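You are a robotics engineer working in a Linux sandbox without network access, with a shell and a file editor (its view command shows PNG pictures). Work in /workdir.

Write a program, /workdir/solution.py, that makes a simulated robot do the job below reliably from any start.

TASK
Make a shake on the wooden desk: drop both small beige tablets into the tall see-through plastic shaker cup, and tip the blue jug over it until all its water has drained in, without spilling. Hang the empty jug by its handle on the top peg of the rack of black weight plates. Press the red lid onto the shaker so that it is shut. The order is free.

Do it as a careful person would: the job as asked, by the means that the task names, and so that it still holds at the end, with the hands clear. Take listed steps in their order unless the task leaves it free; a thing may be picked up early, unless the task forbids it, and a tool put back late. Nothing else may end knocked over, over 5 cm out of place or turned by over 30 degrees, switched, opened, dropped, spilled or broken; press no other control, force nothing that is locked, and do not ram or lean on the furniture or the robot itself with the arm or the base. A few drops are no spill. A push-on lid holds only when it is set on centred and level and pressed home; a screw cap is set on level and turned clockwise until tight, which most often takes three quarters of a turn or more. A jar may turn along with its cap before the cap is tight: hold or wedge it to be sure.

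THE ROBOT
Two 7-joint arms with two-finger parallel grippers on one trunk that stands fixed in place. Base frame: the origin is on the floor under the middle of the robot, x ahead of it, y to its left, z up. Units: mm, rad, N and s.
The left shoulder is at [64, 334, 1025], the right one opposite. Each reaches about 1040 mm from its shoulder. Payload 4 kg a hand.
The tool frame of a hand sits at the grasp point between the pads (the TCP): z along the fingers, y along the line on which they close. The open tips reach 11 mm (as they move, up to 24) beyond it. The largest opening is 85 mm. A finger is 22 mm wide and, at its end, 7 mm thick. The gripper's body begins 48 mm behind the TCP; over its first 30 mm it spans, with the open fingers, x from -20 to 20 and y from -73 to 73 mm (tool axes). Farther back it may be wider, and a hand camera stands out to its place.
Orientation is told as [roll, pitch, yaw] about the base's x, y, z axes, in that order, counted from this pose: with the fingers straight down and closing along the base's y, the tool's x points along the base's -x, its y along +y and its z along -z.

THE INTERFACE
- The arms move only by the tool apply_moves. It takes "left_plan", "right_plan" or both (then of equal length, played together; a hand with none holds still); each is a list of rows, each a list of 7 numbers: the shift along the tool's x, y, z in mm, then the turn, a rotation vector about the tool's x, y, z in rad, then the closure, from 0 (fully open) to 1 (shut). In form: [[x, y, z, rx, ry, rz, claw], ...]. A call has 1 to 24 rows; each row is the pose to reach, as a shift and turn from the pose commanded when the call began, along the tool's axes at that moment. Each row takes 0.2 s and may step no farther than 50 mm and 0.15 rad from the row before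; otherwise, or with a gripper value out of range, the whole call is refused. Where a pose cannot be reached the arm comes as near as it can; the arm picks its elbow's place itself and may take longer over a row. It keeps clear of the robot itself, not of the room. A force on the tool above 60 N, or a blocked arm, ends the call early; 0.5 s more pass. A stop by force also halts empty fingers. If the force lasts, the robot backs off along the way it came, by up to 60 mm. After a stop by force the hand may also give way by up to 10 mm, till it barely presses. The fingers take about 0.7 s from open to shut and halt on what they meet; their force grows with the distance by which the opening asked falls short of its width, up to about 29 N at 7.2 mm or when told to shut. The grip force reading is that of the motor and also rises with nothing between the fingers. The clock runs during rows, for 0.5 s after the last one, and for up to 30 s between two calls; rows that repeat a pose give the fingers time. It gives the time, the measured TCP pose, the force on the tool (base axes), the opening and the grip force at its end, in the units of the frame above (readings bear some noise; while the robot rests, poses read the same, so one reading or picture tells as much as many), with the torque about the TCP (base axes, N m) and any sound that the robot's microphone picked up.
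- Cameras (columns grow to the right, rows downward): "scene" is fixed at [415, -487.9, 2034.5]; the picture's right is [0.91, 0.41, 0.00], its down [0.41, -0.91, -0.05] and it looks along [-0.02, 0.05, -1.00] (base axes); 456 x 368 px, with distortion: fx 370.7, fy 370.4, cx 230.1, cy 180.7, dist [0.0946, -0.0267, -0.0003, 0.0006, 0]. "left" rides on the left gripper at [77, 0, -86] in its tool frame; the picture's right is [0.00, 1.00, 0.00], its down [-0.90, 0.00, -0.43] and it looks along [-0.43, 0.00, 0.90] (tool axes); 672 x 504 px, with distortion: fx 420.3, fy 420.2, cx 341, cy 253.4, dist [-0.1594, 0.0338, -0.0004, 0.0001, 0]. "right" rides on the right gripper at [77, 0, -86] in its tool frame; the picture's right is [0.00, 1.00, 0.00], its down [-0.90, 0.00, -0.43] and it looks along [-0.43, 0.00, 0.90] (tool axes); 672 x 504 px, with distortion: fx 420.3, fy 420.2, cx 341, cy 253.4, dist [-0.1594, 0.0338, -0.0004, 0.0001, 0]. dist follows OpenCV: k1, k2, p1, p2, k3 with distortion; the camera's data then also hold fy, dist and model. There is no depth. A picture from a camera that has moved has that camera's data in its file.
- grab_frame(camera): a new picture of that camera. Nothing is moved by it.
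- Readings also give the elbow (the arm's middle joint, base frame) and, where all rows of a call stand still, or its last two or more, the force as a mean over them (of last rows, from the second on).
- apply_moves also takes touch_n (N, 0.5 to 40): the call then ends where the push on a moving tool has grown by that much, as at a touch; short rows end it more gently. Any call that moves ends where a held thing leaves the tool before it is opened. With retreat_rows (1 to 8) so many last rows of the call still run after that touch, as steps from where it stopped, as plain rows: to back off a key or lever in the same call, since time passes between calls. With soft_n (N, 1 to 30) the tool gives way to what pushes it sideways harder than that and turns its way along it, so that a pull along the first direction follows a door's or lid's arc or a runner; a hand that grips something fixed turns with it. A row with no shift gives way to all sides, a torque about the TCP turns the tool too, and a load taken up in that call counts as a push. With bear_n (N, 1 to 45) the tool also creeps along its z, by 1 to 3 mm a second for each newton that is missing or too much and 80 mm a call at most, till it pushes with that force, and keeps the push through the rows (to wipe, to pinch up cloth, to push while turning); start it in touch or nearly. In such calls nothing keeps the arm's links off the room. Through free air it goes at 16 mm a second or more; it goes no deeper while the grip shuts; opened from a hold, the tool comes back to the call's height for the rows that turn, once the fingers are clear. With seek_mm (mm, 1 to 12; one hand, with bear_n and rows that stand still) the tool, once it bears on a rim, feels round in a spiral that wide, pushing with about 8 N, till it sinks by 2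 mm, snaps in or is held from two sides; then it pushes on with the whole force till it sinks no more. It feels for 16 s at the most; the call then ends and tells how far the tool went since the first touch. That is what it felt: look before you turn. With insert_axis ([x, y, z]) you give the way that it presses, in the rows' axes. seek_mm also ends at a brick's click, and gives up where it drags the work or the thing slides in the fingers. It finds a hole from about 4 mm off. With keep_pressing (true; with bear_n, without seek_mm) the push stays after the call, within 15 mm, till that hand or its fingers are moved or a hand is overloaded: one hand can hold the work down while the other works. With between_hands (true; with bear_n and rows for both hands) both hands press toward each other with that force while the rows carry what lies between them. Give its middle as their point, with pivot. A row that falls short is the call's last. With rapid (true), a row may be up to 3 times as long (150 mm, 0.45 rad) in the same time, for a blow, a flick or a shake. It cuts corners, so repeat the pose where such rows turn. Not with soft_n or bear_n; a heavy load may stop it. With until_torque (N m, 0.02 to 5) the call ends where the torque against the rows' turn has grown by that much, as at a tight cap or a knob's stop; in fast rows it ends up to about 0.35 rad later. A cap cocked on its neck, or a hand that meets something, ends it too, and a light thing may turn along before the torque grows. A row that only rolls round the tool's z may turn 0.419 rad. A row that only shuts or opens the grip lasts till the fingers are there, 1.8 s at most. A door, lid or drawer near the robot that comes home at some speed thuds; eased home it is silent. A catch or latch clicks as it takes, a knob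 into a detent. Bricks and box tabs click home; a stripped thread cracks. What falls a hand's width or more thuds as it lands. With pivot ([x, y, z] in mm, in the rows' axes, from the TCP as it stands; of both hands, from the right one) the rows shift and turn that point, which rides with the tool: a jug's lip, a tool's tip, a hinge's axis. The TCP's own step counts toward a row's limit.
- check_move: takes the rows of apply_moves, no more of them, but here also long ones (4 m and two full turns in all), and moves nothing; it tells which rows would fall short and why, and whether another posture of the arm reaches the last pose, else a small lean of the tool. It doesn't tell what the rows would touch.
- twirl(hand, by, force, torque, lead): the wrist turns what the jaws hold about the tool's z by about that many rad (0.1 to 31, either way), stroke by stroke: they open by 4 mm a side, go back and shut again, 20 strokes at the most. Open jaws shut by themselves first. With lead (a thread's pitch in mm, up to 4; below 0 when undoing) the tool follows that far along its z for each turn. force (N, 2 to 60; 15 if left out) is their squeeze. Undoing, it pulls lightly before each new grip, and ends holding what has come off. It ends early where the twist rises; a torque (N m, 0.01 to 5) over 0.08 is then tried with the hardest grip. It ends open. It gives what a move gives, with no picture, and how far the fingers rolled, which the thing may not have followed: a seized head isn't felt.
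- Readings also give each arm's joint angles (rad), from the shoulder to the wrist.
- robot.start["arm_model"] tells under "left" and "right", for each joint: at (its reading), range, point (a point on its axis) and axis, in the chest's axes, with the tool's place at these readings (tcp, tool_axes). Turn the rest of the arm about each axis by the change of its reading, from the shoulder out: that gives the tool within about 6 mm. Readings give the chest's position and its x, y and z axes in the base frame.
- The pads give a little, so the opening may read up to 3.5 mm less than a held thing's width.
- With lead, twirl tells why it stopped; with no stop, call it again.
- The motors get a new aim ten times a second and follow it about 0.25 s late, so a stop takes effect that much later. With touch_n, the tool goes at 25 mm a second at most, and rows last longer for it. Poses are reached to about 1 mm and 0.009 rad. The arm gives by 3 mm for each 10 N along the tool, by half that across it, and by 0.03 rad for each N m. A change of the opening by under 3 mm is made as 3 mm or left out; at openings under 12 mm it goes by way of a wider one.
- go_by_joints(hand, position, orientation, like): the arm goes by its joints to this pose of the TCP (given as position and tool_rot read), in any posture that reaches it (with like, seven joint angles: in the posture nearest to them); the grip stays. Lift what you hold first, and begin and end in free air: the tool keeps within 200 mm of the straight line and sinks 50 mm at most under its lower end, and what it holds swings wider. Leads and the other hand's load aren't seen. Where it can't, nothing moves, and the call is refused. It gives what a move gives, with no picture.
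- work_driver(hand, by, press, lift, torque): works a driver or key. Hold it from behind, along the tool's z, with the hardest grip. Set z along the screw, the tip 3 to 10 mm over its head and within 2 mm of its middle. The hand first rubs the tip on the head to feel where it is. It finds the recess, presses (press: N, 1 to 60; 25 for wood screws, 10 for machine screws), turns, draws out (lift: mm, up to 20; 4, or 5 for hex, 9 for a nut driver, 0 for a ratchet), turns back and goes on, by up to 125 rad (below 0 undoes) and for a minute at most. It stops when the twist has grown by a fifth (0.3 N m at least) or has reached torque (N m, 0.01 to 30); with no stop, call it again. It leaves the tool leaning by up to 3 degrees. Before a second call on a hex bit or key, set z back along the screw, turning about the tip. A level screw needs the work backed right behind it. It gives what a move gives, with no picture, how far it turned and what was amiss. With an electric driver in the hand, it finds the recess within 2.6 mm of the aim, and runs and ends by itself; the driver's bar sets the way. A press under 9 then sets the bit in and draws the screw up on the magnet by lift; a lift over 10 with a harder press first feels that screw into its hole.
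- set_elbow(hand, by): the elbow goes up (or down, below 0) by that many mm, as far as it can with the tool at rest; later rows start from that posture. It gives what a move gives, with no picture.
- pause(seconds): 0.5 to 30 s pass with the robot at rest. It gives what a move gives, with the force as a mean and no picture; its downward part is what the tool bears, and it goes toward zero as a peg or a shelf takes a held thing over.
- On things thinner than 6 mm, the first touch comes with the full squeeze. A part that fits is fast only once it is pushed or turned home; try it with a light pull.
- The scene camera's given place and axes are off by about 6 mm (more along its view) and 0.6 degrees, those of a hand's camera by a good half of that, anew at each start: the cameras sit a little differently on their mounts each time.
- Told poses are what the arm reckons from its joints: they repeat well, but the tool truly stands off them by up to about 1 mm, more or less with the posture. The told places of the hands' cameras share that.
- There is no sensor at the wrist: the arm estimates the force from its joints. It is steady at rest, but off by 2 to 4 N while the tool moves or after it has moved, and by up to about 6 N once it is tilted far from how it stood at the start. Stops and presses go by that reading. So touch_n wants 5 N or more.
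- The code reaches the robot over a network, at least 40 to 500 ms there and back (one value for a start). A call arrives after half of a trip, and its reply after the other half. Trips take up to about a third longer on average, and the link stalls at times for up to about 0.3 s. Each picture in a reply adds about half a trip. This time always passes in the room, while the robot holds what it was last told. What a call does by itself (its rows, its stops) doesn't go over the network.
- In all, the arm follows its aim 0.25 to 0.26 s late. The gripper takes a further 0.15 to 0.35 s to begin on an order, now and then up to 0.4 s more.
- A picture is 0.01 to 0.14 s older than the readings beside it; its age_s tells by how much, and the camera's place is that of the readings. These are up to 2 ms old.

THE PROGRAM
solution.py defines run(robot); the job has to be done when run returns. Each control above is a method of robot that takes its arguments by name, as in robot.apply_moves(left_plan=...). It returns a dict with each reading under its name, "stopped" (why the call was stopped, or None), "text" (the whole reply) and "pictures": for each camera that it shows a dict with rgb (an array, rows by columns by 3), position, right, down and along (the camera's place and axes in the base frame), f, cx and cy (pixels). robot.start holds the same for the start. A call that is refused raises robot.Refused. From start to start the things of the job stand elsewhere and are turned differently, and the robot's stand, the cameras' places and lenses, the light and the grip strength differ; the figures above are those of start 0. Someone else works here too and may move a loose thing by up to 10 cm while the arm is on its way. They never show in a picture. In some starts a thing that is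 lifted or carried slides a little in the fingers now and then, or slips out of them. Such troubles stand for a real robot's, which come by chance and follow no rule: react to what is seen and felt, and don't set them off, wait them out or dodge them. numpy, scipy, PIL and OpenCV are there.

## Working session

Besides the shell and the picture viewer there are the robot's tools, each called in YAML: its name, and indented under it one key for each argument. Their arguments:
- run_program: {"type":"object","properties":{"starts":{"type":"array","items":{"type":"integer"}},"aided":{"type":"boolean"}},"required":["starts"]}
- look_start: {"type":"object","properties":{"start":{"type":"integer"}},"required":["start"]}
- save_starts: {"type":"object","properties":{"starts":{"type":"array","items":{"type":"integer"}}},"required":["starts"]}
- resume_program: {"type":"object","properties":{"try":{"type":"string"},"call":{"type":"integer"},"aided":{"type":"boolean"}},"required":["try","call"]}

Start 0 reads:
time_s: 0.0
left_position: [374.6, -36.6, 1202.3]
left_tool_rot: [0.0, 0.0, 0.0]
left_force: [0.0, 0.0, 0.0]
left_moment: [0.0, 0.0, 0.0]
left_opening: 85.3
left_grip_force: 0.1
left_joint angles: [0.812, 0.471, -0.11, 0.74, 0.052, 1.934, 2.251]
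left_elbow: [195.0, 195.9, 1400.1]
right_position: [295.6, -352.2, 1231.7]
right_tool_rot: [0.0, 0.002, 0.0]
right_force: [0.0, 0.0, 0.0]
right_moment: [0.0, 0.0, 0.0]
right_opening: 85.3
right_grip_force: 0.1
right_joint angles: [-1.232, -0.216, -0.785, 1.372, -0.162, 1.922, -2.74]
right_elbow: [22.1, -242.9, 1435.0]
chest position: [-0.0, -0.0, 1024.8]
chest axes: [[1.0, 0.0, 0.0], [0.0, 1.0, 0.0], [0.0, 0.0, 1.0]]
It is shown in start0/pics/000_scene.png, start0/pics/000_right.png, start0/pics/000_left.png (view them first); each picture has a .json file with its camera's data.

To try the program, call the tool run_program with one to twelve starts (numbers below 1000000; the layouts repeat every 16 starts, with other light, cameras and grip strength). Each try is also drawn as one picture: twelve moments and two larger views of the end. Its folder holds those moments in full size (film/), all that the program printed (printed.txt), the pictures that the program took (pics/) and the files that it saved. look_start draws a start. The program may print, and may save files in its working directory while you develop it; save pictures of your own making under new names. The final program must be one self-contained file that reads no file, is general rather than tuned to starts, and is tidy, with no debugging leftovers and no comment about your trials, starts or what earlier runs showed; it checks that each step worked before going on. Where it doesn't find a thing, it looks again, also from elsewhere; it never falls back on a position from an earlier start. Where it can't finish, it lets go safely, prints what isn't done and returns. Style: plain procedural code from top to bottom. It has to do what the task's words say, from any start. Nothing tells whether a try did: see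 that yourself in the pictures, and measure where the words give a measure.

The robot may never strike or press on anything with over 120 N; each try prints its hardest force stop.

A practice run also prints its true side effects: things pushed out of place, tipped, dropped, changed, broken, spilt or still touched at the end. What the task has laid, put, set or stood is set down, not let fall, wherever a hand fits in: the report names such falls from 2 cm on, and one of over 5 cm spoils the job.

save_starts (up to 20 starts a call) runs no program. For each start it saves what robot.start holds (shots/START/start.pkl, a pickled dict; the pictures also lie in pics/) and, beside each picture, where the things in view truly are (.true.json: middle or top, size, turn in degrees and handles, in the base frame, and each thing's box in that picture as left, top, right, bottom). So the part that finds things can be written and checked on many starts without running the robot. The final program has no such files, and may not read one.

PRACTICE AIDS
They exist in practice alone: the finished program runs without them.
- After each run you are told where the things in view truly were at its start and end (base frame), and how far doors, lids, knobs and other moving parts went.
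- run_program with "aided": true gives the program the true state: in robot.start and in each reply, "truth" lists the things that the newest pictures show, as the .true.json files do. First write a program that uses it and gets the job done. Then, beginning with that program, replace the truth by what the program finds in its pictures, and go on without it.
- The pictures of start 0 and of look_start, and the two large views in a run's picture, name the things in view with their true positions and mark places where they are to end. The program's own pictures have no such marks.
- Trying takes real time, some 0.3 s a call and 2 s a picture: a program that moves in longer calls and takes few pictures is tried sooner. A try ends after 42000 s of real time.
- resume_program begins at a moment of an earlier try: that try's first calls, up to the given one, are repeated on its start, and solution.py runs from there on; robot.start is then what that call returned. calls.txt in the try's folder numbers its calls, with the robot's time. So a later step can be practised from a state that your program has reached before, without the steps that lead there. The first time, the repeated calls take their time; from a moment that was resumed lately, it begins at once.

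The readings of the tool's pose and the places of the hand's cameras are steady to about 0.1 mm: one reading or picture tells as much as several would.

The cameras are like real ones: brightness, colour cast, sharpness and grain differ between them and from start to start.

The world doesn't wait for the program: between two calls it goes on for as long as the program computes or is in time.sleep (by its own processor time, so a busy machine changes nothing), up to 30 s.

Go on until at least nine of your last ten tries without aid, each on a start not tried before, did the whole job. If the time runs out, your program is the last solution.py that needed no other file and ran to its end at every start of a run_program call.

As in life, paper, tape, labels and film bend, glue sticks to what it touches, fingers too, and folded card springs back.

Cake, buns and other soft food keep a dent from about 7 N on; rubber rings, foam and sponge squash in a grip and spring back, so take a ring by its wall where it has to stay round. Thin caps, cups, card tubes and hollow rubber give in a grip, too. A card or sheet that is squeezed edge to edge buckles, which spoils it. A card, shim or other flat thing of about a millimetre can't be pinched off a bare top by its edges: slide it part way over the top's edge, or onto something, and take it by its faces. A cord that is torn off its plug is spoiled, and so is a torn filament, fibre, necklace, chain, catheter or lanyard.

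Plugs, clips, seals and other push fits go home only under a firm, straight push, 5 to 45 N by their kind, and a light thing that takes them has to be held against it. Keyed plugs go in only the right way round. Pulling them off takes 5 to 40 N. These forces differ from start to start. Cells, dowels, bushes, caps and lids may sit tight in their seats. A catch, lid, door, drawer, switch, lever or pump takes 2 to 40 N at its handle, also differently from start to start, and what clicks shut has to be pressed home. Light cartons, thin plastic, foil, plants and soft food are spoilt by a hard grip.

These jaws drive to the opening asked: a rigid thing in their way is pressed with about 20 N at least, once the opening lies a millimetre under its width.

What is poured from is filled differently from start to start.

```bash
cd /workdir; ls -laR . | head -60; cat start0/pics/*.json; nproc; free -g; python3 -V; pip list 2>/dev/null | head -80
```

```text
.:
total 16
drwxr-xr-x  4 agent agent 4096 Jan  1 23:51 .
drwxr-xr-x 22 root  root  4096 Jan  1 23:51 ..
drwxr-xr-x  2 agent agent 4096 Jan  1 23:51 pics
drwxr-xr-x  3 agent agent 4096 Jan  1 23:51 start0

./pics:
total 8
drwxr-xr-x 2 agent agent 4096 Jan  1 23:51 .
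drwxr-xr-x 4 agent agent 4096 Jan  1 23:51 ..

./start0:
total 12
drwxr-xr-x 3 agent agent 4096 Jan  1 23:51 .
drwxr-xr-x 4 agent agent 4096 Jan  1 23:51 ..
drwxr-xr-x 2 agent agent 4096 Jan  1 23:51 pics

./start0/pics:
total 1172
drwxr-xr-x 2 agent agent   4096 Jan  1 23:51 .
drwxr-xr-x 3 agent agent   4096 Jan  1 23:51 ..
-rw-r--r-- 1 agent agent    270 Jan  1  1970 000_left.json
-rw-r--r-- 1 agent agent 477791 Jan  1  1970 000_left.png
-rw-r--r-- 1 agent agent    273 Jan  1  1970 000_right.json
-rw-r--r-- 1 agent agent 404277 Jan  1  1970 000_right.png
-rw-r--r-- 1 agent agent    274 Jan  1  1970 000_scene.json
-rw-r--r-- 1 agent agent 293090 Jan  1  1970 000_scene.png
{"position": [297.9, -35.3, 1287.9], "right": [-0.0009, 1.0, -0.0005], "down": [0.9026, 0.001, 0.4305], "along": [0.4305, -0.0, -0.9026], "f": 420.3, "cx": 341.0, "cy": 253.4, "fy": 420.2, "dist": [-0.1594, 0.0338, -0.0004, 0.0001, 0], "model": "radial", "age_s": 0.043}{"position": [220.3, -352.0, 1318.9], "right": [0.0002, 1.0, 0.0006], "down": [0.9034, -0.0004, 0.4289], "along": [0.4289, 0.0005, -0.9034], "f": 420.3, "cx": 341.0, "cy": 253.4, "fy": 420.2, "dist": [-0.1594, 0.0338, -0.0004, 0.0001, 0], "model": "radial", "age_s": 0.052}{"position": [415.0, -487.9, 2034.5], "right": [0.9132, 0.4074, 0.0], "down": [0.4068, -0.9119, -0.0545], "along": [-0.0222, 0.0498, -0.9985], "f": 370.7, "cx": 230.1, "cy": 180.7, "fy": 370.4, "dist": [0.0946, -0.0267, -0.0003, 0.0006, 0], "model": "radial", "age_s": 0.11}2
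               total        used        free      shared  buff/cache   available
Mem:               3           0           3           0           0           3
Swap:              0           0           0
Python 3.13.15
```

View /workdir/start0/pics/000_scene.png

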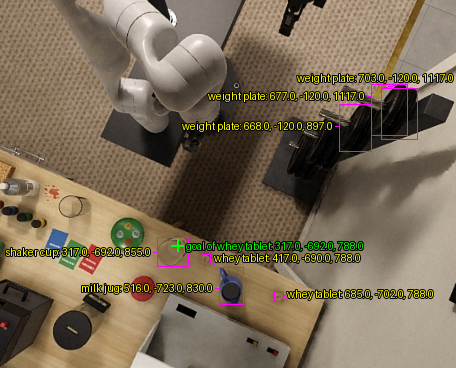

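View /workdir/start0/pics/000_right.png

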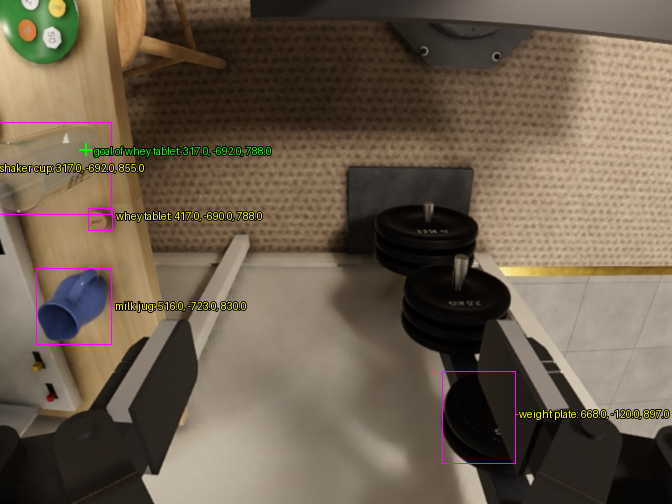

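View /workdir/start0/pics/000_left.png

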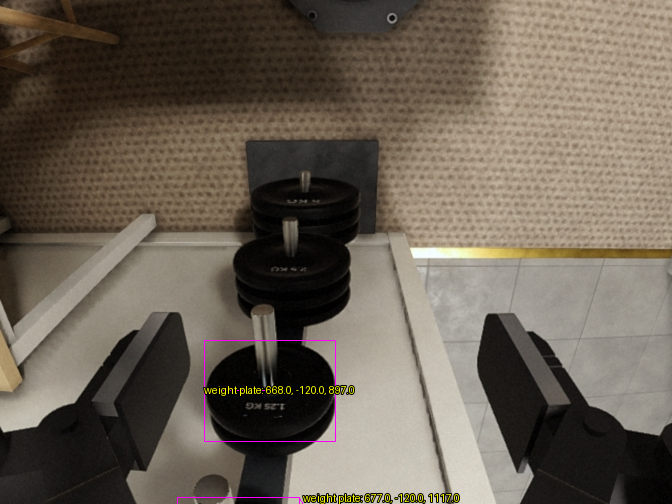

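save_starts:
  starts: [0,1,2,3,4,5,6,7,8,9,10,11,12,13,14,15]

```text
shots/0: start.pkl, pics/000_scene.true.json, pics/000_right.true.json, pics/000_left.true.json
shots/1: start.pkl, pics/000_scene.true.json, pics/000_right.true.json, pics/000_left.true.json
shots/2: start.pkl, pics/000_scene.true.json, pics/000_right.true.json, pics/000_left.true.json
shots/3: start.pkl, pics/000_scene.true.json, pics/000_right.true.json, pics/000_left.true.json
shots/4: start.pkl, pics/000_scene.true.json, pics/000_right.true.json, pics/000_left.true.json
shots/5: start.pkl, pics/000_scene.true.json, pics/000_right.true.json, pics/000_left.true.json
shots/6: start.pkl, pics/000_scene.true.json, pics/000_right.true.json, pics/000_left.true.json
shots/7: start.pkl, pics/000_scene.true.json, pics/000_right.true.json, pics/000_left.true.json
shots/8: start.pkl, pics/000_scene.true.json, pics/000_right.true.json, pics/000_left.true.json
shots/9: start.pkl, pics/000_scene.true.json, pics/000_right.true.json, pics/000_left.true.json
shots/10: start.pkl, pics/000_scene.true.json, pics/000_right.true.json, pics/000_left.true.json
shots/11: start.pkl, pics/000_scene.true.json, pics/000_right.true.json, pics/000_left.true.json
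shots/12: start.pkl, pics/000_scene.true.json, pics/000_right.true.json, pics/000_left.true.json
shots/13: start.pkl, pics/000_scene.true.json, pics/000_right.true.json, pics/000_left.true.json
shots/14: start.pkl, pics/000_scene.true.json, pics/000_right.true.json, pics/000_left.true.json
shots/15: start.pkl, pics/000_scene.true.json, pics/000_right.true.json, pics/000_left.true.json
```

look_start:
  start: 1

```text
time_s: 0.0
left_position: [459.0, -18.3, 1201.7]
left_tool_rot: [-0.007, -0.007, 0.0]
left_force: [0.0, 0.0, 0.0]
left_moment: [0.0, 0.0, 0.0]
left_opening: 85.1
left_grip_force: 0.1
left_joint angles: [0.728, 0.632, 0.051, 0.452, -0.035, 2.049, 2.438]
left_elbow: [249.1, 168.9, 1363.8]
right_position: [302.3, -347.0, 1236.5]
right_tool_rot: [-0.002, 0.0, -0.003]
right_force: [0.0, 0.0, 0.0]
right_moment: [0.0, 0.0, 0.0]
right_opening: 85.1
right_grip_force: 0.0
right_joint angles: [1.541, -0.424, 0.885, 1.384, 0.361, 2.011, 2.595]
right_elbow: [62.8, -499.0, 1410.1]
chest position: [-0.0, 0.1, 1024.7]
chest axes: [[1.0, 0.0, 0.0], [0.0, 1.0, 0.0], [0.0, 0.0, 1.0]]
pictures: runs/002_start1/pics/000_scene.png, runs/002_start1/pics/000_right.png, runs/002_start1/pics/000_left.png
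```

```bash
cd /workdir; ls -R shots/0 runs; cat shots/0/pics/*.true.json; python3 -c "
import pickle
d=pickle.load(open('shots/0/start.pkl','rb'))
for k,v in d.items():
    if k!='pictures': print(k,':',v)
for k,v in d['pictures'].items(): print(k,{a:(b if a!='rgb' else b.shape) for a,b in v.items()})
"; python3 -c "import numpy,scipy,cv2,PIL;print(numpy.__version__,scipy.__version__,cv2.__version__,PIL.__version__)"; python3 -c "import matplotlib"; python3 -c "import mujoco"; python3 -c "import sklearn"; python3 -c "import torch"; which gcc
```

```text
runs:
002_start1

runs/002_start1:
pics

runs/002_start1/pics:
000_left.json
000_left.png
000_right.json
000_right.png
000_scene.json
000_scene.png

shots/0:
pics
start.pkl

shots/0/pics:
000_left.json
000_left.png
000_left.true.json
000_right.json
000_right.png
000_right.true.json
000_scene.json
000_scene.png
000_scene.true.json
{"time_s": 0.0, "things": [{"name": "whey tablet", "centre": [417.0, -690.0, 788.0], "size": [30.0, 30.0, 16.0], "yaw": 100.0, "tilt": 0, "foot_top_z": [780.0, 796.0]}, {"name": "shaker", "top": [317.0, -692.0, 788.0], "size": [46.0, 46.0], "yaw": 148.0}, {"name": "whey tablet", "centre": [685.0, -702.0, 788.0], "size": [30.0, 30.0, 16.0], "yaw": 35.0, "tilt": 0, "foot_top_z": [780.0, 796.0]}, {"name": "milk jug", "centre": [516.0, -723.0, 830.0], "size": [115.0, 75.0, 100.0], "yaw": 141.0, "tilt": 0, "foot_top_z": [780.0, 880.0], "handles": [[474.0, -689.0, 844.0]]}, {"name": "shaker cup", "centre": [317.0, -692.0, 855.0], "size": [76.0, 74.0, 150.0], "yaw": 148.0, "tilt": 0, "foot_top_z": [780.0, 930.0]}, {"name": "plate tree top peg", "top": [635.0, -120.0, 1132.0], "size": [25.0, 150.0], "yaw": -90.0}, {"name": "weight plate", "centre": [677.0, -120.0, 1117.0], "size": [130.0, 130.0, 14.0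], "yaw": -90.0, "tilt": 90, "foot_top_z": [1052.0, 1182.0], "box": [177, 497, 299, 538]}, {"name": "weight plate", "centre": [703.0, -120.0, 1117.0], "size": [130.0, 130.0, 14.0], "yaw": -90.0, "tilt": 90, "foot_top_z": [1052.0, 1182.0]}, {"name": "weight plate", "centre": [668.0, -120.0, 897.0], "size": [160.0, 160.0, 20.0], "yaw": -90.0, "tilt": 90, "foot_top_z": [817.0, 977.0], "box": [204, 340, 335, 441]}]}{"time_s": 0.0, "things": [{"name": "whey tablet", "centre": [417.0, -690.0, 788.0], "size": [30.0, 30.0, 16.0], "yaw": 100.0, "tilt": 0, "foot_top_z": [780.0, 796.0], "box": [88, 208, 112, 230]}, {"name": "shaker", "top": [317.0, -692.0, 788.0], "size": [46.0, 46.0], "yaw": 148.0}, {"name": "whey tablet", "centre": [685.0, -702.0, 788.0], "size": [30.0, 30.0, 16.0], "yaw": 35.0, "tilt": 0, "foot_top_z": [780.0, 796.0]}, {"name": "milk jug", "centre": [516.0, -723.0, 830.0], "size": [115.0, 75.0, 100.0], "yaw": 141.0, "tilt": 0, "foot_top_z": [780.0, 880.0], "handles": [[474.0, -689.0, 844.0]], "box": [36, 268, 111, 344]}, {"name": "shaker cup", "centre": [317.0, -692.0, 855.0], "size": [76.0, 74.0, 150.0], "yaw": 148.0, "tilt": 0, "foot_top_z": [780.0, 930.0], "box": [-19, 122, 111, 214]}, {"name": "plate tree top peg", "top": [635.0, -120.0, 1132.0], "size": [25.0, 150.0], "yaw": -90.0}, {"name": "weight plate", "centre": [677.0, -120.0, 1117.0], "size": [130.0, 130.0, 14.0], "yaw": -90.0, "tilt": 90, "foot_top_z": [1052.0, 1182.0]}, {"name": "weight plate", "centre": [703.0, -120.0, 1117.0], "size": [130.0, 130.0, 14.0], "yaw": -90.0, "tilt": 90, "foot_top_z": [1052.0, 1182.0]}, {"name": "weight plate", "centre": [668.0, -120.0, 897.0], "size": [160.0, 160.0, 20.0], "yaw": -90.0, "tilt": 90, "foot_top_z": [817.0, 977.0], "box": [442, 371, 515, 463]}]}{"time_s":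 0.0, "things": [{"name": "whey tablet", "centre": [417.0, -690.0, 788.0], "size": [30.0, 30.0, 16.0], "yaw": 100.0, "tilt": 0, "foot_top_z": [780.0, 796.0], "box": [201, 254, 210, 263]}, {"name": "shaker", "top": [317.0, -692.0, 788.0], "size": [46.0, 46.0], "yaw": 148.0}, {"name": "whey tablet", "centre": [685.0, -702.0, 788.0], "size": [30.0, 30.0, 16.0], "yaw": 35.0, "tilt": 0, "foot_top_z": [780.0, 796.0], "box": [274, 291, 283, 301]}, {"name": "milk jug", "centre": [516.0, -723.0, 830.0], "size": [115.0, 75.0, 100.0], "yaw": 141.0, "tilt": 0, "foot_top_z": [780.0, 880.0], "handles": [[474.0, -689.0, 844.0]], "box": [219, 267, 243, 304]}, {"name": "shaker cup", "centre": [317.0, -692.0, 855.0], "size": [76.0, 74.0, 150.0], "yaw": 148.0, "tilt": 0, "foot_top_z": [780.0, 930.0], "box": [157, 237, 188, 266]}, {"name": "plate tree top peg", "top": [635.0, -120.0, 1132.0], "size": [25.0, 150.0], "yaw": -90.0}, {"name": "weight plate", "centre": [677.0, -120.0, 1117.0], "size": [130.0, 130.0, 14.0], "yaw": -90.0, "tilt": 90, "foot_top_z": [1052.0, 1182.0], "box": [371, 84, 407, 135]}, {"name": "weight plate", "centre": [703.0, -120.0, 1117.0], "size": [130.0, 130.0, 14.0], "yaw": -90.0, "tilt": 90, "foot_top_z": [1052.0, 1182.0], "box": [381, 88, 417, 139]}, {"name": "weight plate", "centre": [668.0, -120.0, 897.0], "size": [160.0, 160.0, 20.0], "yaw": -90.0, "tilt": 90, "foot_top_z": [817.0, 977.0], "box": [339, 104, 371, 151]}]}stopped : None
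text : time_s: 0.0
left_position: [374.6, -36.6, 1202.3]
left_tool_rot: [0.0, 0.0, 0.0]
left_force: [0.0, 0.0, 0.0]
left_moment: [0.0, 0.0, 0.0]
left_opening: 85.3
left_grip_force: 0.1
left_joint angles: [0.812, 0.471, -0.11, 0.74, 0.052, 1.934, 2.251]
left_elbow: [195.0, 195.9, 1400.1]
right_position: [295.6, -352.2, 1231.7]
right_tool_rot: [0.0, 0.002, 0.0]
right_force: [0.0, 0.0, 0.0]
right_moment: [0.0, 0.0, 0.0]
right_opening: 85.3
right_grip_force: 0.1
right_joint angles: [-1.232, -0.216, -0.785, 1.372, -0.162, 1.922, -2.74]
right_elbow: [22.1, -242.9, 1435.0]
chest position: [-0.0, -0.0, 1024.8]
chest axes: [[1.0, 0.0, 0.0], [0.0, 1.0, 0.0], [0.0, 0.0, 1.0]]
time_s : 0.0
left_position : [374.6, -36.6, 1202.3]
left_tool_rot : [0.0, 0.0, 0.0]
left_force : [0.0, 0.0, 0.0]
left_moment : [0.0, 0.0, 0.0]
left_opening : 85.3
left_grip_force : 0.1
left_joint angles : [0.812, 0.471, -0.11, 0.74, 0.052, 1.934, 2.251]
left_elbow : [195.0, 195.9, 1400.1]
right_position : [295.6, -352.2, 1231.7]
right_tool_rot : [0.0, 0.002, 0.0]
right_force : [0.0, 0.0, 0.0]
right_moment : [0.0, 0.0, 0.0]
right_opening : 85.3
right_grip_force : 0.1
right_joint angles : [-1.232, -0.216, -0.785, 1.372, -0.162, 1.922, -2.74]
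right_elbow : [22.1, -242.9, 1435.0]
chest position : [-0.0, -0.0, 1024.8]
chest axes : [[1.0, 0.0, 0.0], [0.0, 1.0, 0.0], [0.0, 0.0, 1.0]]
arm_model : {'left': {'at': [0.81071, 0.47037, -0.10978, 0.74037, 0.05288, 1.9333, 2.25095], 'range': [[-3.05433, 3.05433], [-2.19911, 2.19911], [-3.05433, 3.05433], [0.03491, 2.53073], [-3.05433, 3.05433], [-2.04204, 2.04204], [-3.05433, 3.05433]], 'point': [[60.0, 330.0, -128.4], [63.9, 333.7, 0.0], [134.2, 269.0, 187.5], [194.9, 195.9, 375.4], [312.6, 40.6, 449.5], [374.8, -36.5, 487.0], [374.6, -36.6, 319.6]], 'axis': [[0.0, 0.0, -1.0], [0.7248, 0.6889, 0.0], [0.3123, -0.3286, 0.8914], [0.7878, 0.614, -0.0497], [0.5887, -0.7267, 0.3541], [0.7771, 0.6294, -0.0002], [-0.0004, 0.0002, -1.0]], 'slides': [False, False, False, False, False, False, False], 'tcp': [374.5, -36.6, 177.5], 'tool_axes': [[-1.0, -0.0007, 0.0004], [-0.0007, 1.0, 0.0002], [-0.0004, 0.0002, -1.0]]}, 'right': {'at': [-1.23255, -0.21712, -0.78592, 1.372, -0.16284, 1.92231, -2.73999], 'range': [[-3.05433, 3.05433], [-2.19911, 2.19911], [-3.05433, 3.05433], [0.03491, 2.53073], [-3.05433, 3.05433], [-2.04204, 2.04204], [-3.05433, 3.05433]], 'point': [[60.0, -330.0, -128.4], [54.9, -331.8, 0.0], [33.9, -291.1, 205.4], [21.6, -242.7, 409.9], [204.6, -313.8, 480.3], [296.3, -352.6, 516.5], [296.0, -352.3, 349.0]], 'axis': [[0.0, 0.0, 1.0], [0.9434, 0.3318, 0.0], [0.0715, -0.2032, -0.9765], [0.4375, 0.8862, -0.1524], [-0.8646, 0.368, -0.3421], [0.3917, 0.9201, 0.0], [0.0021, -0.0009, 1.0]], 'slides': [False, False, False, False, False, False, False], 'tcp': [295.7, -352.2, 207.0], 'tool_axes': [[-1.0, 0.0009, 0.0021], [0.0009, 1.0, 0.0008], [-0.0021, 0.0009, -1.0]]}}
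scene {'position': array([ 415. , -487.9, 2034.5]), 'right': array([0.9132, 0.4074, 0.    ]), 'down': array([ 0.4068, -0.9119, -0.0545]), 'along': array([-0.0222,  0.0498, -0.9985]), 'f': 370.7, 'cx': 230.1, 'cy': 180.7, 'fy': 370.4, 'dist': array([ 0.0946, -0.0267, -0.0003,  0.0006,  0.    ]), 'model': 'radial', 'age_s': 0.11, 'rgb': (368, 456, 3)}
right {'position': array([ 220.3, -352. , 1318.9]), 'right': array([2.e-04, 1.e+00, 6.e-04]), 'down': array([ 9.034e-01, -4.000e-04,  4.289e-01]), 'along': array([ 4.289e-01,  5.000e-04, -9.034e-01]), 'f': 420.3, 'cx': 341.0, 'cy': 253.4, 'fy': 420.2, 'dist': array([-1.594e-01,  3.380e-02, -4.000e-04,  1.000e-04,  0.000e+00]), 'model': 'radial', 'age_s': 0.052, 'rgb': (504, 672, 3)}
left {'position': array([ 297.9,  -35.3, 1287.9]), 'right': array([-9.e-04,  1.e+00, -5.e-04]), 'down': array([0.9026, 0.001 , 0.4305]), 'along': array([ 0.4305, -0.    , -0.9026]), 'f': 420.3, 'cx': 341.0, 'cy': 253.4, 'fy': 420.2, 'dist': array([-1.594e-01,  3.380e-02, -4.000e-04,  1.000e-04,  0.000e+00]), 'model': 'radial', 'age_s': 0.043, 'rgb': (504, 672, 3)}
2.3.5 1.16.1 4.12.0 12.3.0Traceback (most recent call last):
  File "<string>", line 1, in <module>
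    import matplotlib
ModuleNotFoundError: No module named 'matplotlib'
Traceback (most recent call last):
  File "<string>", line 1, in <module>
    import sklearn
ModuleNotFoundError: No module named 'sklearn'
Traceback (most recent call last):
  File "<string>", line 1, in <module>
    import torch
ModuleNotFoundError: No module named 'torch'
which: no gcc in (/usr/local/sbin:/usr/local/bin:/usr/sbin:/usr/bin:/sbin:/bin)
```

View /workdir/runs/002_start1/pics/000_scene.png

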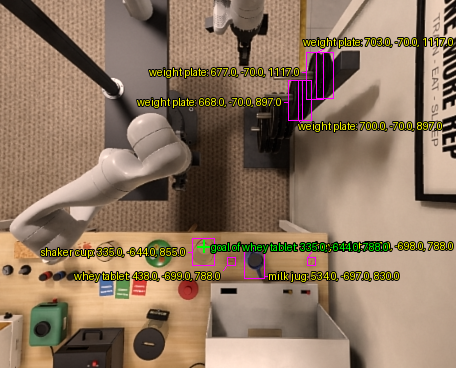

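```bash
cd /workdir; cat > tab.py <<'E'
import json,pickle,numpy as np,cv2
for s in range(16):
    t=json.load(open(f'shots/{s}/pics/000_scene.true.json'))
    d=pickle.load(open(f'shots/{s}/start.pkl','rb'))
    print('--',s,d['left_position'],d['right_position'],d['right_joint angles'],d['left_joint angles'],d['chest position'],d['pictures']['scene']['position'])
    for th in t['things']:
        if th['name'] in('shaker',):continue
        print('   ',th['name'],th.get('centre',th.get('top')),th['size'],th['yaw'],th.get('handles',''))
ims=[cv2.imread(f'shots/{s}/pics/000_scene.png') for s in range(16)]
for k in range(2):
    a=ims[k*8:k*8+8]
    cv2.imwrite(f'/tmp/sc{k}.png',np.vstack([np.hstack(a[i*4:i*4+4]) for i in range(2)]))
E
python3 tab.py
```

```text
-- 0 [374.6, -36.6, 1202.3] [295.6, -352.2, 1231.7] [-1.232, -0.216, -0.785, 1.372, -0.162, 1.922, -2.74] [0.812, 0.471, -0.11, 0.74, 0.052, 1.934, 2.251] [-0.0, -0.0, 1024.8] [ 415.  -487.9 2034.5]
    whey tablet [417.0, -690.0, 788.0] [30.0, 30.0, 16.0] 100.0 
    whey tablet [685.0, -702.0, 788.0] [30.0, 30.0, 16.0] 35.0 
    milk jug [516.0, -723.0, 830.0] [115.0, 75.0, 100.0] 141.0 [[474.0, -689.0, 844.0]]
    shaker cup [317.0, -692.0, 855.0] [76.0, 74.0, 150.0] 148.0 
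    plate tree top peg [635.0, -120.0, 1132.0] [25.0, 150.0] -90.0 
    weight plate [677.0, -120.0, 1117.0] [130.0, 130.0, 14.0] -90.0 
    weight plate [703.0, -120.0, 1117.0] [130.0, 130.0, 14.0] -90.0 
    weight plate [668.0, -120.0, 897.0] [160.0, 160.0, 20.0] -90.0 
-- 1 [459.0, -18.3, 1201.7] [302.3, -347.0, 1236.5] [1.541, -0.424, 0.885, 1.384, 0.361, 2.011, 2.595] [0.728, 0.632, 0.051, 0.452, -0.035, 2.049, 2.438] [-0.0, 0.1, 1024.7] [ 420.  -418.  2052.9]
    whey tablet [438.0, -699.0, 788.0] [30.0, 30.0, 16.0] -12.0 
    whey tablet [757.0, -698.0, 788.0] [30.0, 30.0, 16.0] 74.0 
    milk jug [534.0, -697.0, 830.0] [115.0, 75.0, 100.0] -71.0 [[551.0, -748.0, 844.0]]
    shaker cup [335.0, -644.0, 855.0] [76.0, 74.0, 150.0] 0.0 
    plate tree top peg [635.0, -70.0, 1132.0] [25.0, 150.0] -90.0 
    weight plate [677.0, -70.0, 1117.0] [130.0, 130.0, 14.0] -90.0 
    weight plate [703.0, -70.0, 1117.0] [130.0, 130.0, 14.0] -90.0 
    weight plate [668.0, -70.0, 897.0] [160.0, 160.0, 20.0] -90.0 
    weight plate [700.0, -70.0, 897.0] [160.0, 160.0, 20.0] -90.0 
-- 2 [374.6, -27.5, 1201.8] [363.0, -404.3, 1202.8] [1.182, 0.271, 1.895, 1.375, -0.267, 1.845, -2.491] [0.815, 0.447, -0.066, 0.778, 0.03, 1.918, 2.279] [-0.1, -0.0, 1024.6] [  62.5 -517.7 1986.5]
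    whey tablet [351.0, -668.0, 788.0] [30.0, 30.0, 16.0] 46.0 
    whey tablet [625.0, -737.0, 788.0] [30.0, 30.0, 16.0] -77.0 
    milk jug [427.0, -682.0, 830.0] [115.0, 75.0, 100.0] -95.0 [[422.0, -735.0, 844.0]]
    shaker cup [241.0, -709.0, 855.0] [76.0, 74.0, 150.0] 167.0 
    plate tree top peg [585.0, -120.0, 1132.0] [25.0, 150.0] -90.0 
    weight plate [627.0, -120.0, 1117.0] [130.0, 130.0, 14.0] -90.0 
    weight plate [653.0, -120.0, 1117.0] [130.0, 130.0, 14.0] -90.0 
    weight plate [618.0, -120.0, 897.0] [160.0, 160.0, 20.0] -90.0 
    weight plate [650.0, -120.0, 897.0] [160.0, 160.0, 20.0] -90.0 
-- 3 [375.0, -31.3, 1202.4] [351.9, -414.0, 1202.3] [-0.093, -0.014, 0.188, 1.372, 0.002, 1.784, -2.859] [0.85, 0.454, -0.003, 0.764, 0.002, 1.925, 2.29] [0.0, -0.1, 1024.9] [ 213.2 -478.4 2021.9]
    whey tablet [365.0, -723.0, 788.0] [30.0, 30.0, 16.0] 64.0 
    whey tablet [567.0, -738.0, 788.0] [30.0, 30.0, 16.0] -144.0 
    milk jug [462.0, -668.0, 830.0] [115.0, 75.0, 100.0] 121.0 [[434.0, -623.0, 844.0]]
    shaker cup [219.0, -648.0, 855.0] [76.0, 74.0, 150.0] -67.0 
    plate tree top peg [585.0, -70.0, 1132.0] [25.0, 150.0] -90.0 
    weight plate [627.0, -70.0, 1117.0] [130.0, 130.0, 14.0] -90.0 
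    weight plate [653.0, -70.0, 1117.0] [130.0, 130.0, 14.0] -90.0 
    weight plate [618.0, -70.0, 897.0] [160.0, 160.0, 20.0] -90.0 
    weight plate [650.0, -70.0, 897.0] [160.0, 160.0, 20.0] -90.0 
-- 4 [371.4, 62.3, 1202.5] [338.1, -311.8, 1202.5] [1.874, -0.496, 1.021, 1.447, 0.45, 1.934, 2.398] [0.679, 0.257, -0.042, 1.058, 0.012, 1.827, 2.424] [-0.1, -0.1, 1024.9] [ 612.2  115.3 2049.7]
    whey tablet [710.0, -284.0, 788.0] [30.0, 30.0, 16.0] 179.0 
    whey tablet [975.0, 20.0, 788.0] [30.0, 30.0, 16.0] 166.0 
    milk jug [782.0, -190.0, 830.0] [115.0, 75.0, 100.0] -112.0 [[763.0, -239.0, 844.0]]
    shaker cup [600.0, -314.0, 855.0] [76.0, 74.0, 150.0] 30.0 
    plate tree top peg [428.0, 329.0, 1132.0] [25.0, 150.0] -45.0 
    weight plate [458.0, 358.0, 1117.0] [130.0, 130.0, 14.0] -45.0 
    weight plate [476.0, 377.0, 1117.0] [130.0, 130.0, 14.0] -45.0 
    weight plate [451.0, 352.0, 897.0] [160.0, 160.0, 20.0] -45.0 
    weight plate [474.0, 375.0, 897.0] [160.0, 160.0, 20.0] -45.0 
-- 5 [371.7, 57.7, 1202.4] [327.3, -185.0, 1232.7] [0.49, 0.014, -0.003, 1.244, 0.0, 1.885, 2.648] [0.613, 0.272, -0.157, 1.04, 0.044, 1.833, 2.388] [-0.1, -0.0, 1024.9] [ 811.9 -100.8 1978.7]
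    whey tablet [846.0, -142.0, 788.0] [30.0, 30.0, 16.0] 21.0 
    whey tablet [918.0, -98.0, 788.0] [30.0, 30.0, 16.0] 126.0 
    milk jug [788.0, -97.0, 830.0] [115.0, 75.0, 100.0] -138.0 [[748.0, -133.0, 844.0]]
    shaker cup [754.0, -236.0, 855.0] [76.0, 74.0, 150.0] -154.0 
    plate tree top peg [463.0, 364.0, 1132.0] [25.0, 150.0] -45.0 
    weight plate [493.0, 394.0, 1117.0] [130.0, 130.0, 14.0] -45.0 
    weight plate [511.0, 412.0, 1117.0] [130.0, 130.0, 14.0] -45.0 
-- 6 [368.1, 77.2, 1202.5] [308.5, -215.6, 1236.4] [1.288, -0.108, 0.738, 1.319, 0.077, 1.902, 2.613] [0.75, 0.222, 0.094, 1.101, -0.021, 1.819, 2.478] [-0.1, 0.1, 1024.6] [ 541.1 -141.9 2050.4]
    whey tablet [733.0, -296.0, 788.0] [30.0, 30.0, 16.0] 82.0 
    whey tablet [984.0, -66.0, 788.0] [30.0, 30.0, 16.0] -167.0 
    milk jug [836.0, -143.0, 830.0] [115.0, 75.0, 100.0] 48.0 [[872.0, -104.0, 844.0]]
    shaker cup [677.0, -233.0, 855.0] [76.0, 74.0, 150.0] -61.0 
    plate tree top peg [499.0, 400.0, 1132.0] [25.0, 150.0] -45.0 
    weight plate [528.0, 429.0, 1117.0] [130.0, 130.0, 14.0] -45.0 
    weight plate [547.0, 448.0, 1117.0] [130.0, 130.0, 14.0] -45.0 
-- 7 [347.9, 142.9, 1236.0] [325.5, -188.9, 1202.6] [0.77, -0.024, 0.274, 1.381, 0.007, 1.784, 2.649] [0.569, 0.108, -0.003, 1.129, 0.0, 1.901, 2.567] [-0.0, 0.0, 1024.8] [ 865.5  104.6 1984.1]
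    whey tablet [749.0, -173.0, 788.0] [30.0, 30.0, 16.0] 16.0 
    whey tablet [953.0, 154.0, 788.0] [30.0, 30.0, 16.0] -21.0 
    milk jug [829.0, -80.0, 830.0] [115.0, 75.0, 100.0] -108.0 [[813.0, -131.0, 844.0]]
    shaker cup [680.0, -225.0, 855.0] [76.0, 74.0, 150.0] -141.0 
    plate tree top peg [463.0, 435.0, 1132.0] [25.0, 150.0] -45.0 
    weight plate [493.0, 465.0, 1117.0] [130.0, 130.0, 14.0] -45.0 
    weight plate [511.0, 483.0, 1117.0] [130.0, 130.0, 14.0] -45.0 
-- 8 [371.9, -55.9, 1202.3] [348.4, -417.4, 1202.4] [-0.07, -0.021, 0.22, 1.379, 0.005, 1.784, -2.848] [0.853, 0.515, -0.089, 0.667, 0.047, 1.963, 2.229] [0.2, -0.1, 1024.8] [ 584.8 -680.  1972.8]
    whey tablet [394.0, -700.0, 788.0] [30.0, 30.0, 16.0] 175.0 
    whey tablet [718.0, -604.0, 788.0] [30.0, 30.0, 16.0] -160.0 
    milk jug [493.0, -624.0, 830.0] [115.0, 75.0, 100.0] 3.0 [[546.0, -622.0, 844.0]]
    shaker cup [298.0, -703.0, 855.0] [76.0, 74.0, 150.0] 162.0 
    plate tree top peg [585.0, -70.0, 1132.0] [25.0, 150.0] -90.0 
    weight plate [627.0, -70.0, 1117.0] [130.0, 130.0, 14.0] -90.0 
    weight plate [653.0, -70.0, 1117.0] [130.0, 130.0, 14.0] -90.0 
    weight plate [618.0, -70.0, 897.0] [160.0, 160.0, 20.0] -90.0 
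    weight plate [650.0, -70.0, 897.0] [160.0, 160.0, 20.0] -90.0 
-- 9 [375.6, -4.2, 1238.3] [310.8, -445.8, 1202.5] [-0.667, -0.07, -0.204, 1.422, -0.014, 1.787, -2.681] [0.908, 0.438, 0.232, 0.667, -0.11, 2.044, 2.395] [0.1, -0.1, 1024.8] [ 282.7 -653.  1997.3]
    whey tablet [393.0, -661.0, 788.0] [30.0, 30.0, 16.0] 68.0 
    whey tablet [687.0, -755.0, 788.0] [30.0, 30.0, 16.0] -146.0 
    milk jug [498.0, -751.0, 830.0] [115.0, 75.0, 100.0] 110.0 [[480.0, -701.0, 844.0]]
    shaker cup [377.0, -745.0, 855.0] [76.0, 74.0, 150.0] 157.0 
    plate tree top peg [635.0, -120.0, 1132.0] [25.0, 150.0] -90.0 
    weight plate [677.0, -120.0, 1117.0] [130.0, 130.0, 14.0] -90.0 
    weight plate [703.0, -120.0, 1117.0] [130.0, 130.0, 14.0] -90.0 
-- 10 [369.8, -69.0, 1201.8] [294.6, -353.2, 1251.0] [-1.206, -0.195, -0.782, 1.299, -0.147, 1.974, -2.765] [0.883, 0.546, -0.075, 0.611, 0.045, 1.986, 2.213] [0.1, 0.0, 1024.9] [ 695.4 -328.1 2008.7]
    whey tablet [430.0, -651.0, 788.0] [30.0, 30.0, 16.0] 13.0 
    whey tablet [748.0, -651.0, 788.0] [30.0, 30.0, 16.0] -144.0 
    milk jug [566.0, -699.0, 830.0] [115.0, 75.0, 100.0] -8.0 [[619.0, -707.0, 844.0]]
    shaker cup [332.0, -660.0, 855.0] [76.0, 74.0, 150.0] 115.0 
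    plate tree top peg [635.0, -70.0, 1132.0] [25.0, 150.0] -90.0 
    weight plate [677.0, -70.0, 1117.0] [130.0, 130.0, 14.0] -90.0 
    weight plate [703.0, -70.0, 1117.0] [130.0, 130.0, 14.0] -90.0 
    weight plate [668.0, -70.0, 897.0] [160.0, 160.0, 20.0] -90.0 
-- 11 [364.4, 92.7, 1202.4] [327.2, -185.5, 1202.6] [0.632, -0.012, 0.138, 1.37, 0.002, 1.782, 2.648] [0.578, 0.197, -0.108, 1.136, 0.021, 1.81, 2.463] [-0.1, -0.2, 1025.0] [ 798.9 -611.5 1726.5]
    whey tablet [683.0, -192.0, 788.0] [30.0, 30.0, 16.0] -137.0 
    whey tablet [962.0, 38.0, 788.0] [30.0, 30.0, 16.0] -110.0 
    milk jug [823.0, -133.0, 830.0] [115.0, 75.0, 100.0] -15.0 [[874.0, -147.0, 844.0]]
    shaker cup [650.0, -289.0, 855.0] [76.0, 74.0, 150.0] -46.0 
    plate tree top peg [499.0, 399.0, 1132.0] [25.0, 150.0] -45.0 
    weight plate [528.0, 429.0, 1117.0] [130.0, 130.0, 14.0] -45.0 
    weight plate [547.0, 447.0, 1117.0] [130.0, 130.0, 14.0] -45.0 
-- 12 [362.7, 99.6, 1202.5] [319.1, -199.2, 1202.3] [0.611, -0.044, 0.138, 1.4, 0.005, 1.785, 2.669] [0.559, 0.182, -0.117, 1.155, 0.023, 1.806, 2.473] [-0.1, -0.0, 1024.8] [1098.3 -151.4 1840.5]
    whey tablet [736.0, -137.0, 788.0] [30.0, 30.0, 16.0] 120.0 
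    whey tablet [1005.0, 150.0, 788.0] [30.0, 30.0, 16.0] 129.0 
    milk jug [860.0, -44.0, 830.0] [115.0, 75.0, 100.0] 129.0 [[826.0, -3.0, 844.0]]
    shaker cup [693.0, -212.0, 855.0] [76.0, 74.0, 150.0] 141.0 
    plate tree top peg [534.0, 435.0, 1132.0] [25.0, 150.0] -45.0 
    weight plate [564.0, 464.0, 1117.0] [130.0, 130.0, 14.0] -45.0 
    weight plate [582.0, 483.0, 1117.0] [130.0, 130.0, 14.0] -45.0 
-- 13 [364.0, 94.7, 1202.5] [332.9, -174.2, 1202.5] [0.518, 0.016, 0.005, 1.34, 0.0, 1.784, 2.628] [0.635, 0.188, -0.028, 1.145, 0.005, 1.808, 2.482] [0.1, -0.2, 1024.8] [ 565.6 -322.1 1980.6]
    whey tablet [695.0, -175.0, 788.0] [30.0, 30.0, 16.0] 155.0 
    whey tablet [983.0, 35.0, 788.0] [30.0, 30.0, 16.0] 80.0 
    milk jug [825.0, -150.0, 830.0] [115.0, 75.0, 100.0] -6.0 [[878.0, -155.0, 844.0]]
    shaker cup [659.0, -289.0, 855.0] [76.0, 74.0, 150.0] -22.0 
    plate tree top peg [463.0, 364.0, 1132.0] [25.0, 150.0] -45.0 
    weight plate [493.0, 394.0, 1117.0] [130.0, 130.0, 14.0] -45.0 
    weight plate [511.0, 412.0, 1117.0] [130.0, 130.0, 14.0] -45.0 
    weight plate [487.0, 387.0, 897.0] [160.0, 160.0, 20.0] -45.0 
-- 14 [365.3, 90.3, 1202.3] [310.4, -212.6, 1232.2] [1.634, -0.154, 0.981, 1.332, 0.136, 1.897, 2.525] [0.599, 0.201, -0.089, 1.131, 0.017, 1.81, 2.461] [-0.0, 0.1, 1024.8] [ 685.2  -59.8 2031.6]
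    whey tablet [783.0, -273.0, 788.0] [30.0, 30.0, 16.0] -177.0 
    whey tablet [850.0, -93.0, 788.0] [30.0, 30.0, 16.0] -82.0 
    milk jug [837.0, -219.0, 830.0] [115.0, 75.0, 100.0] 137.0 [[798.0, -183.0, 844.0]]
    shaker cup [679.0, -324.0, 855.0] [76.0, 74.0, 150.0] 76.0 
    plate tree top peg [499.0, 329.0, 1132.0] [25.0, 150.0] -45.0 
    weight plate [528.0, 359.0, 1117.0] [130.0, 130.0, 14.0] -45.0 
    weight plate [547.0, 377.0, 1117.0] [130.0, 130.0, 14.0] -45.0 
    weight plate [522.0, 352.0, 897.0] [160.0, 160.0, 20.0] -45.0 
-- 15 [370.5, -65.3, 1202.5] [354.9, -411.6, 1202.5] [-0.087, -0.009, 0.185, 1.367, 0.002, 1.784, -2.869] [0.934, 0.532, 0.086, 0.63, -0.047, 1.981, 2.262] [-0.1, -0.0, 1024.7] [ 257.5 -591.6 1988.2]
    whey tablet [338.0, -671.0, 788.0] [30.0, 30.0, 16.0] -39.0 
    whey tablet [577.0, -642.0, 788.0] [30.0, 30.0, 16.0] 78.0 
    milk jug [423.0, -611.0, 830.0] [115.0, 75.0, 100.0] 73.0 [[439.0, -560.0, 844.0]]
    shaker cup [222.0, -660.0, 855.0] [76.0, 74.0, 150.0] -86.0 
    plate tree top peg [585.0, -20.0, 1132.0] [25.0, 150.0] -90.0 
    weight plate [627.0, -20.0, 1117.0] [130.0, 130.0, 14.0] -90.0 
    weight plate [653.0, -20.0, 1117.0] [130.0, 130.0, 14.0] -90.0 
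    weight plate [618.0, -20.0, 897.0] [160.0, 160.0, 20.0] -90.0 
    weight plate [650.0, -20.0, 897.0] [160.0, 160.0, 20.0] -90.0 
```

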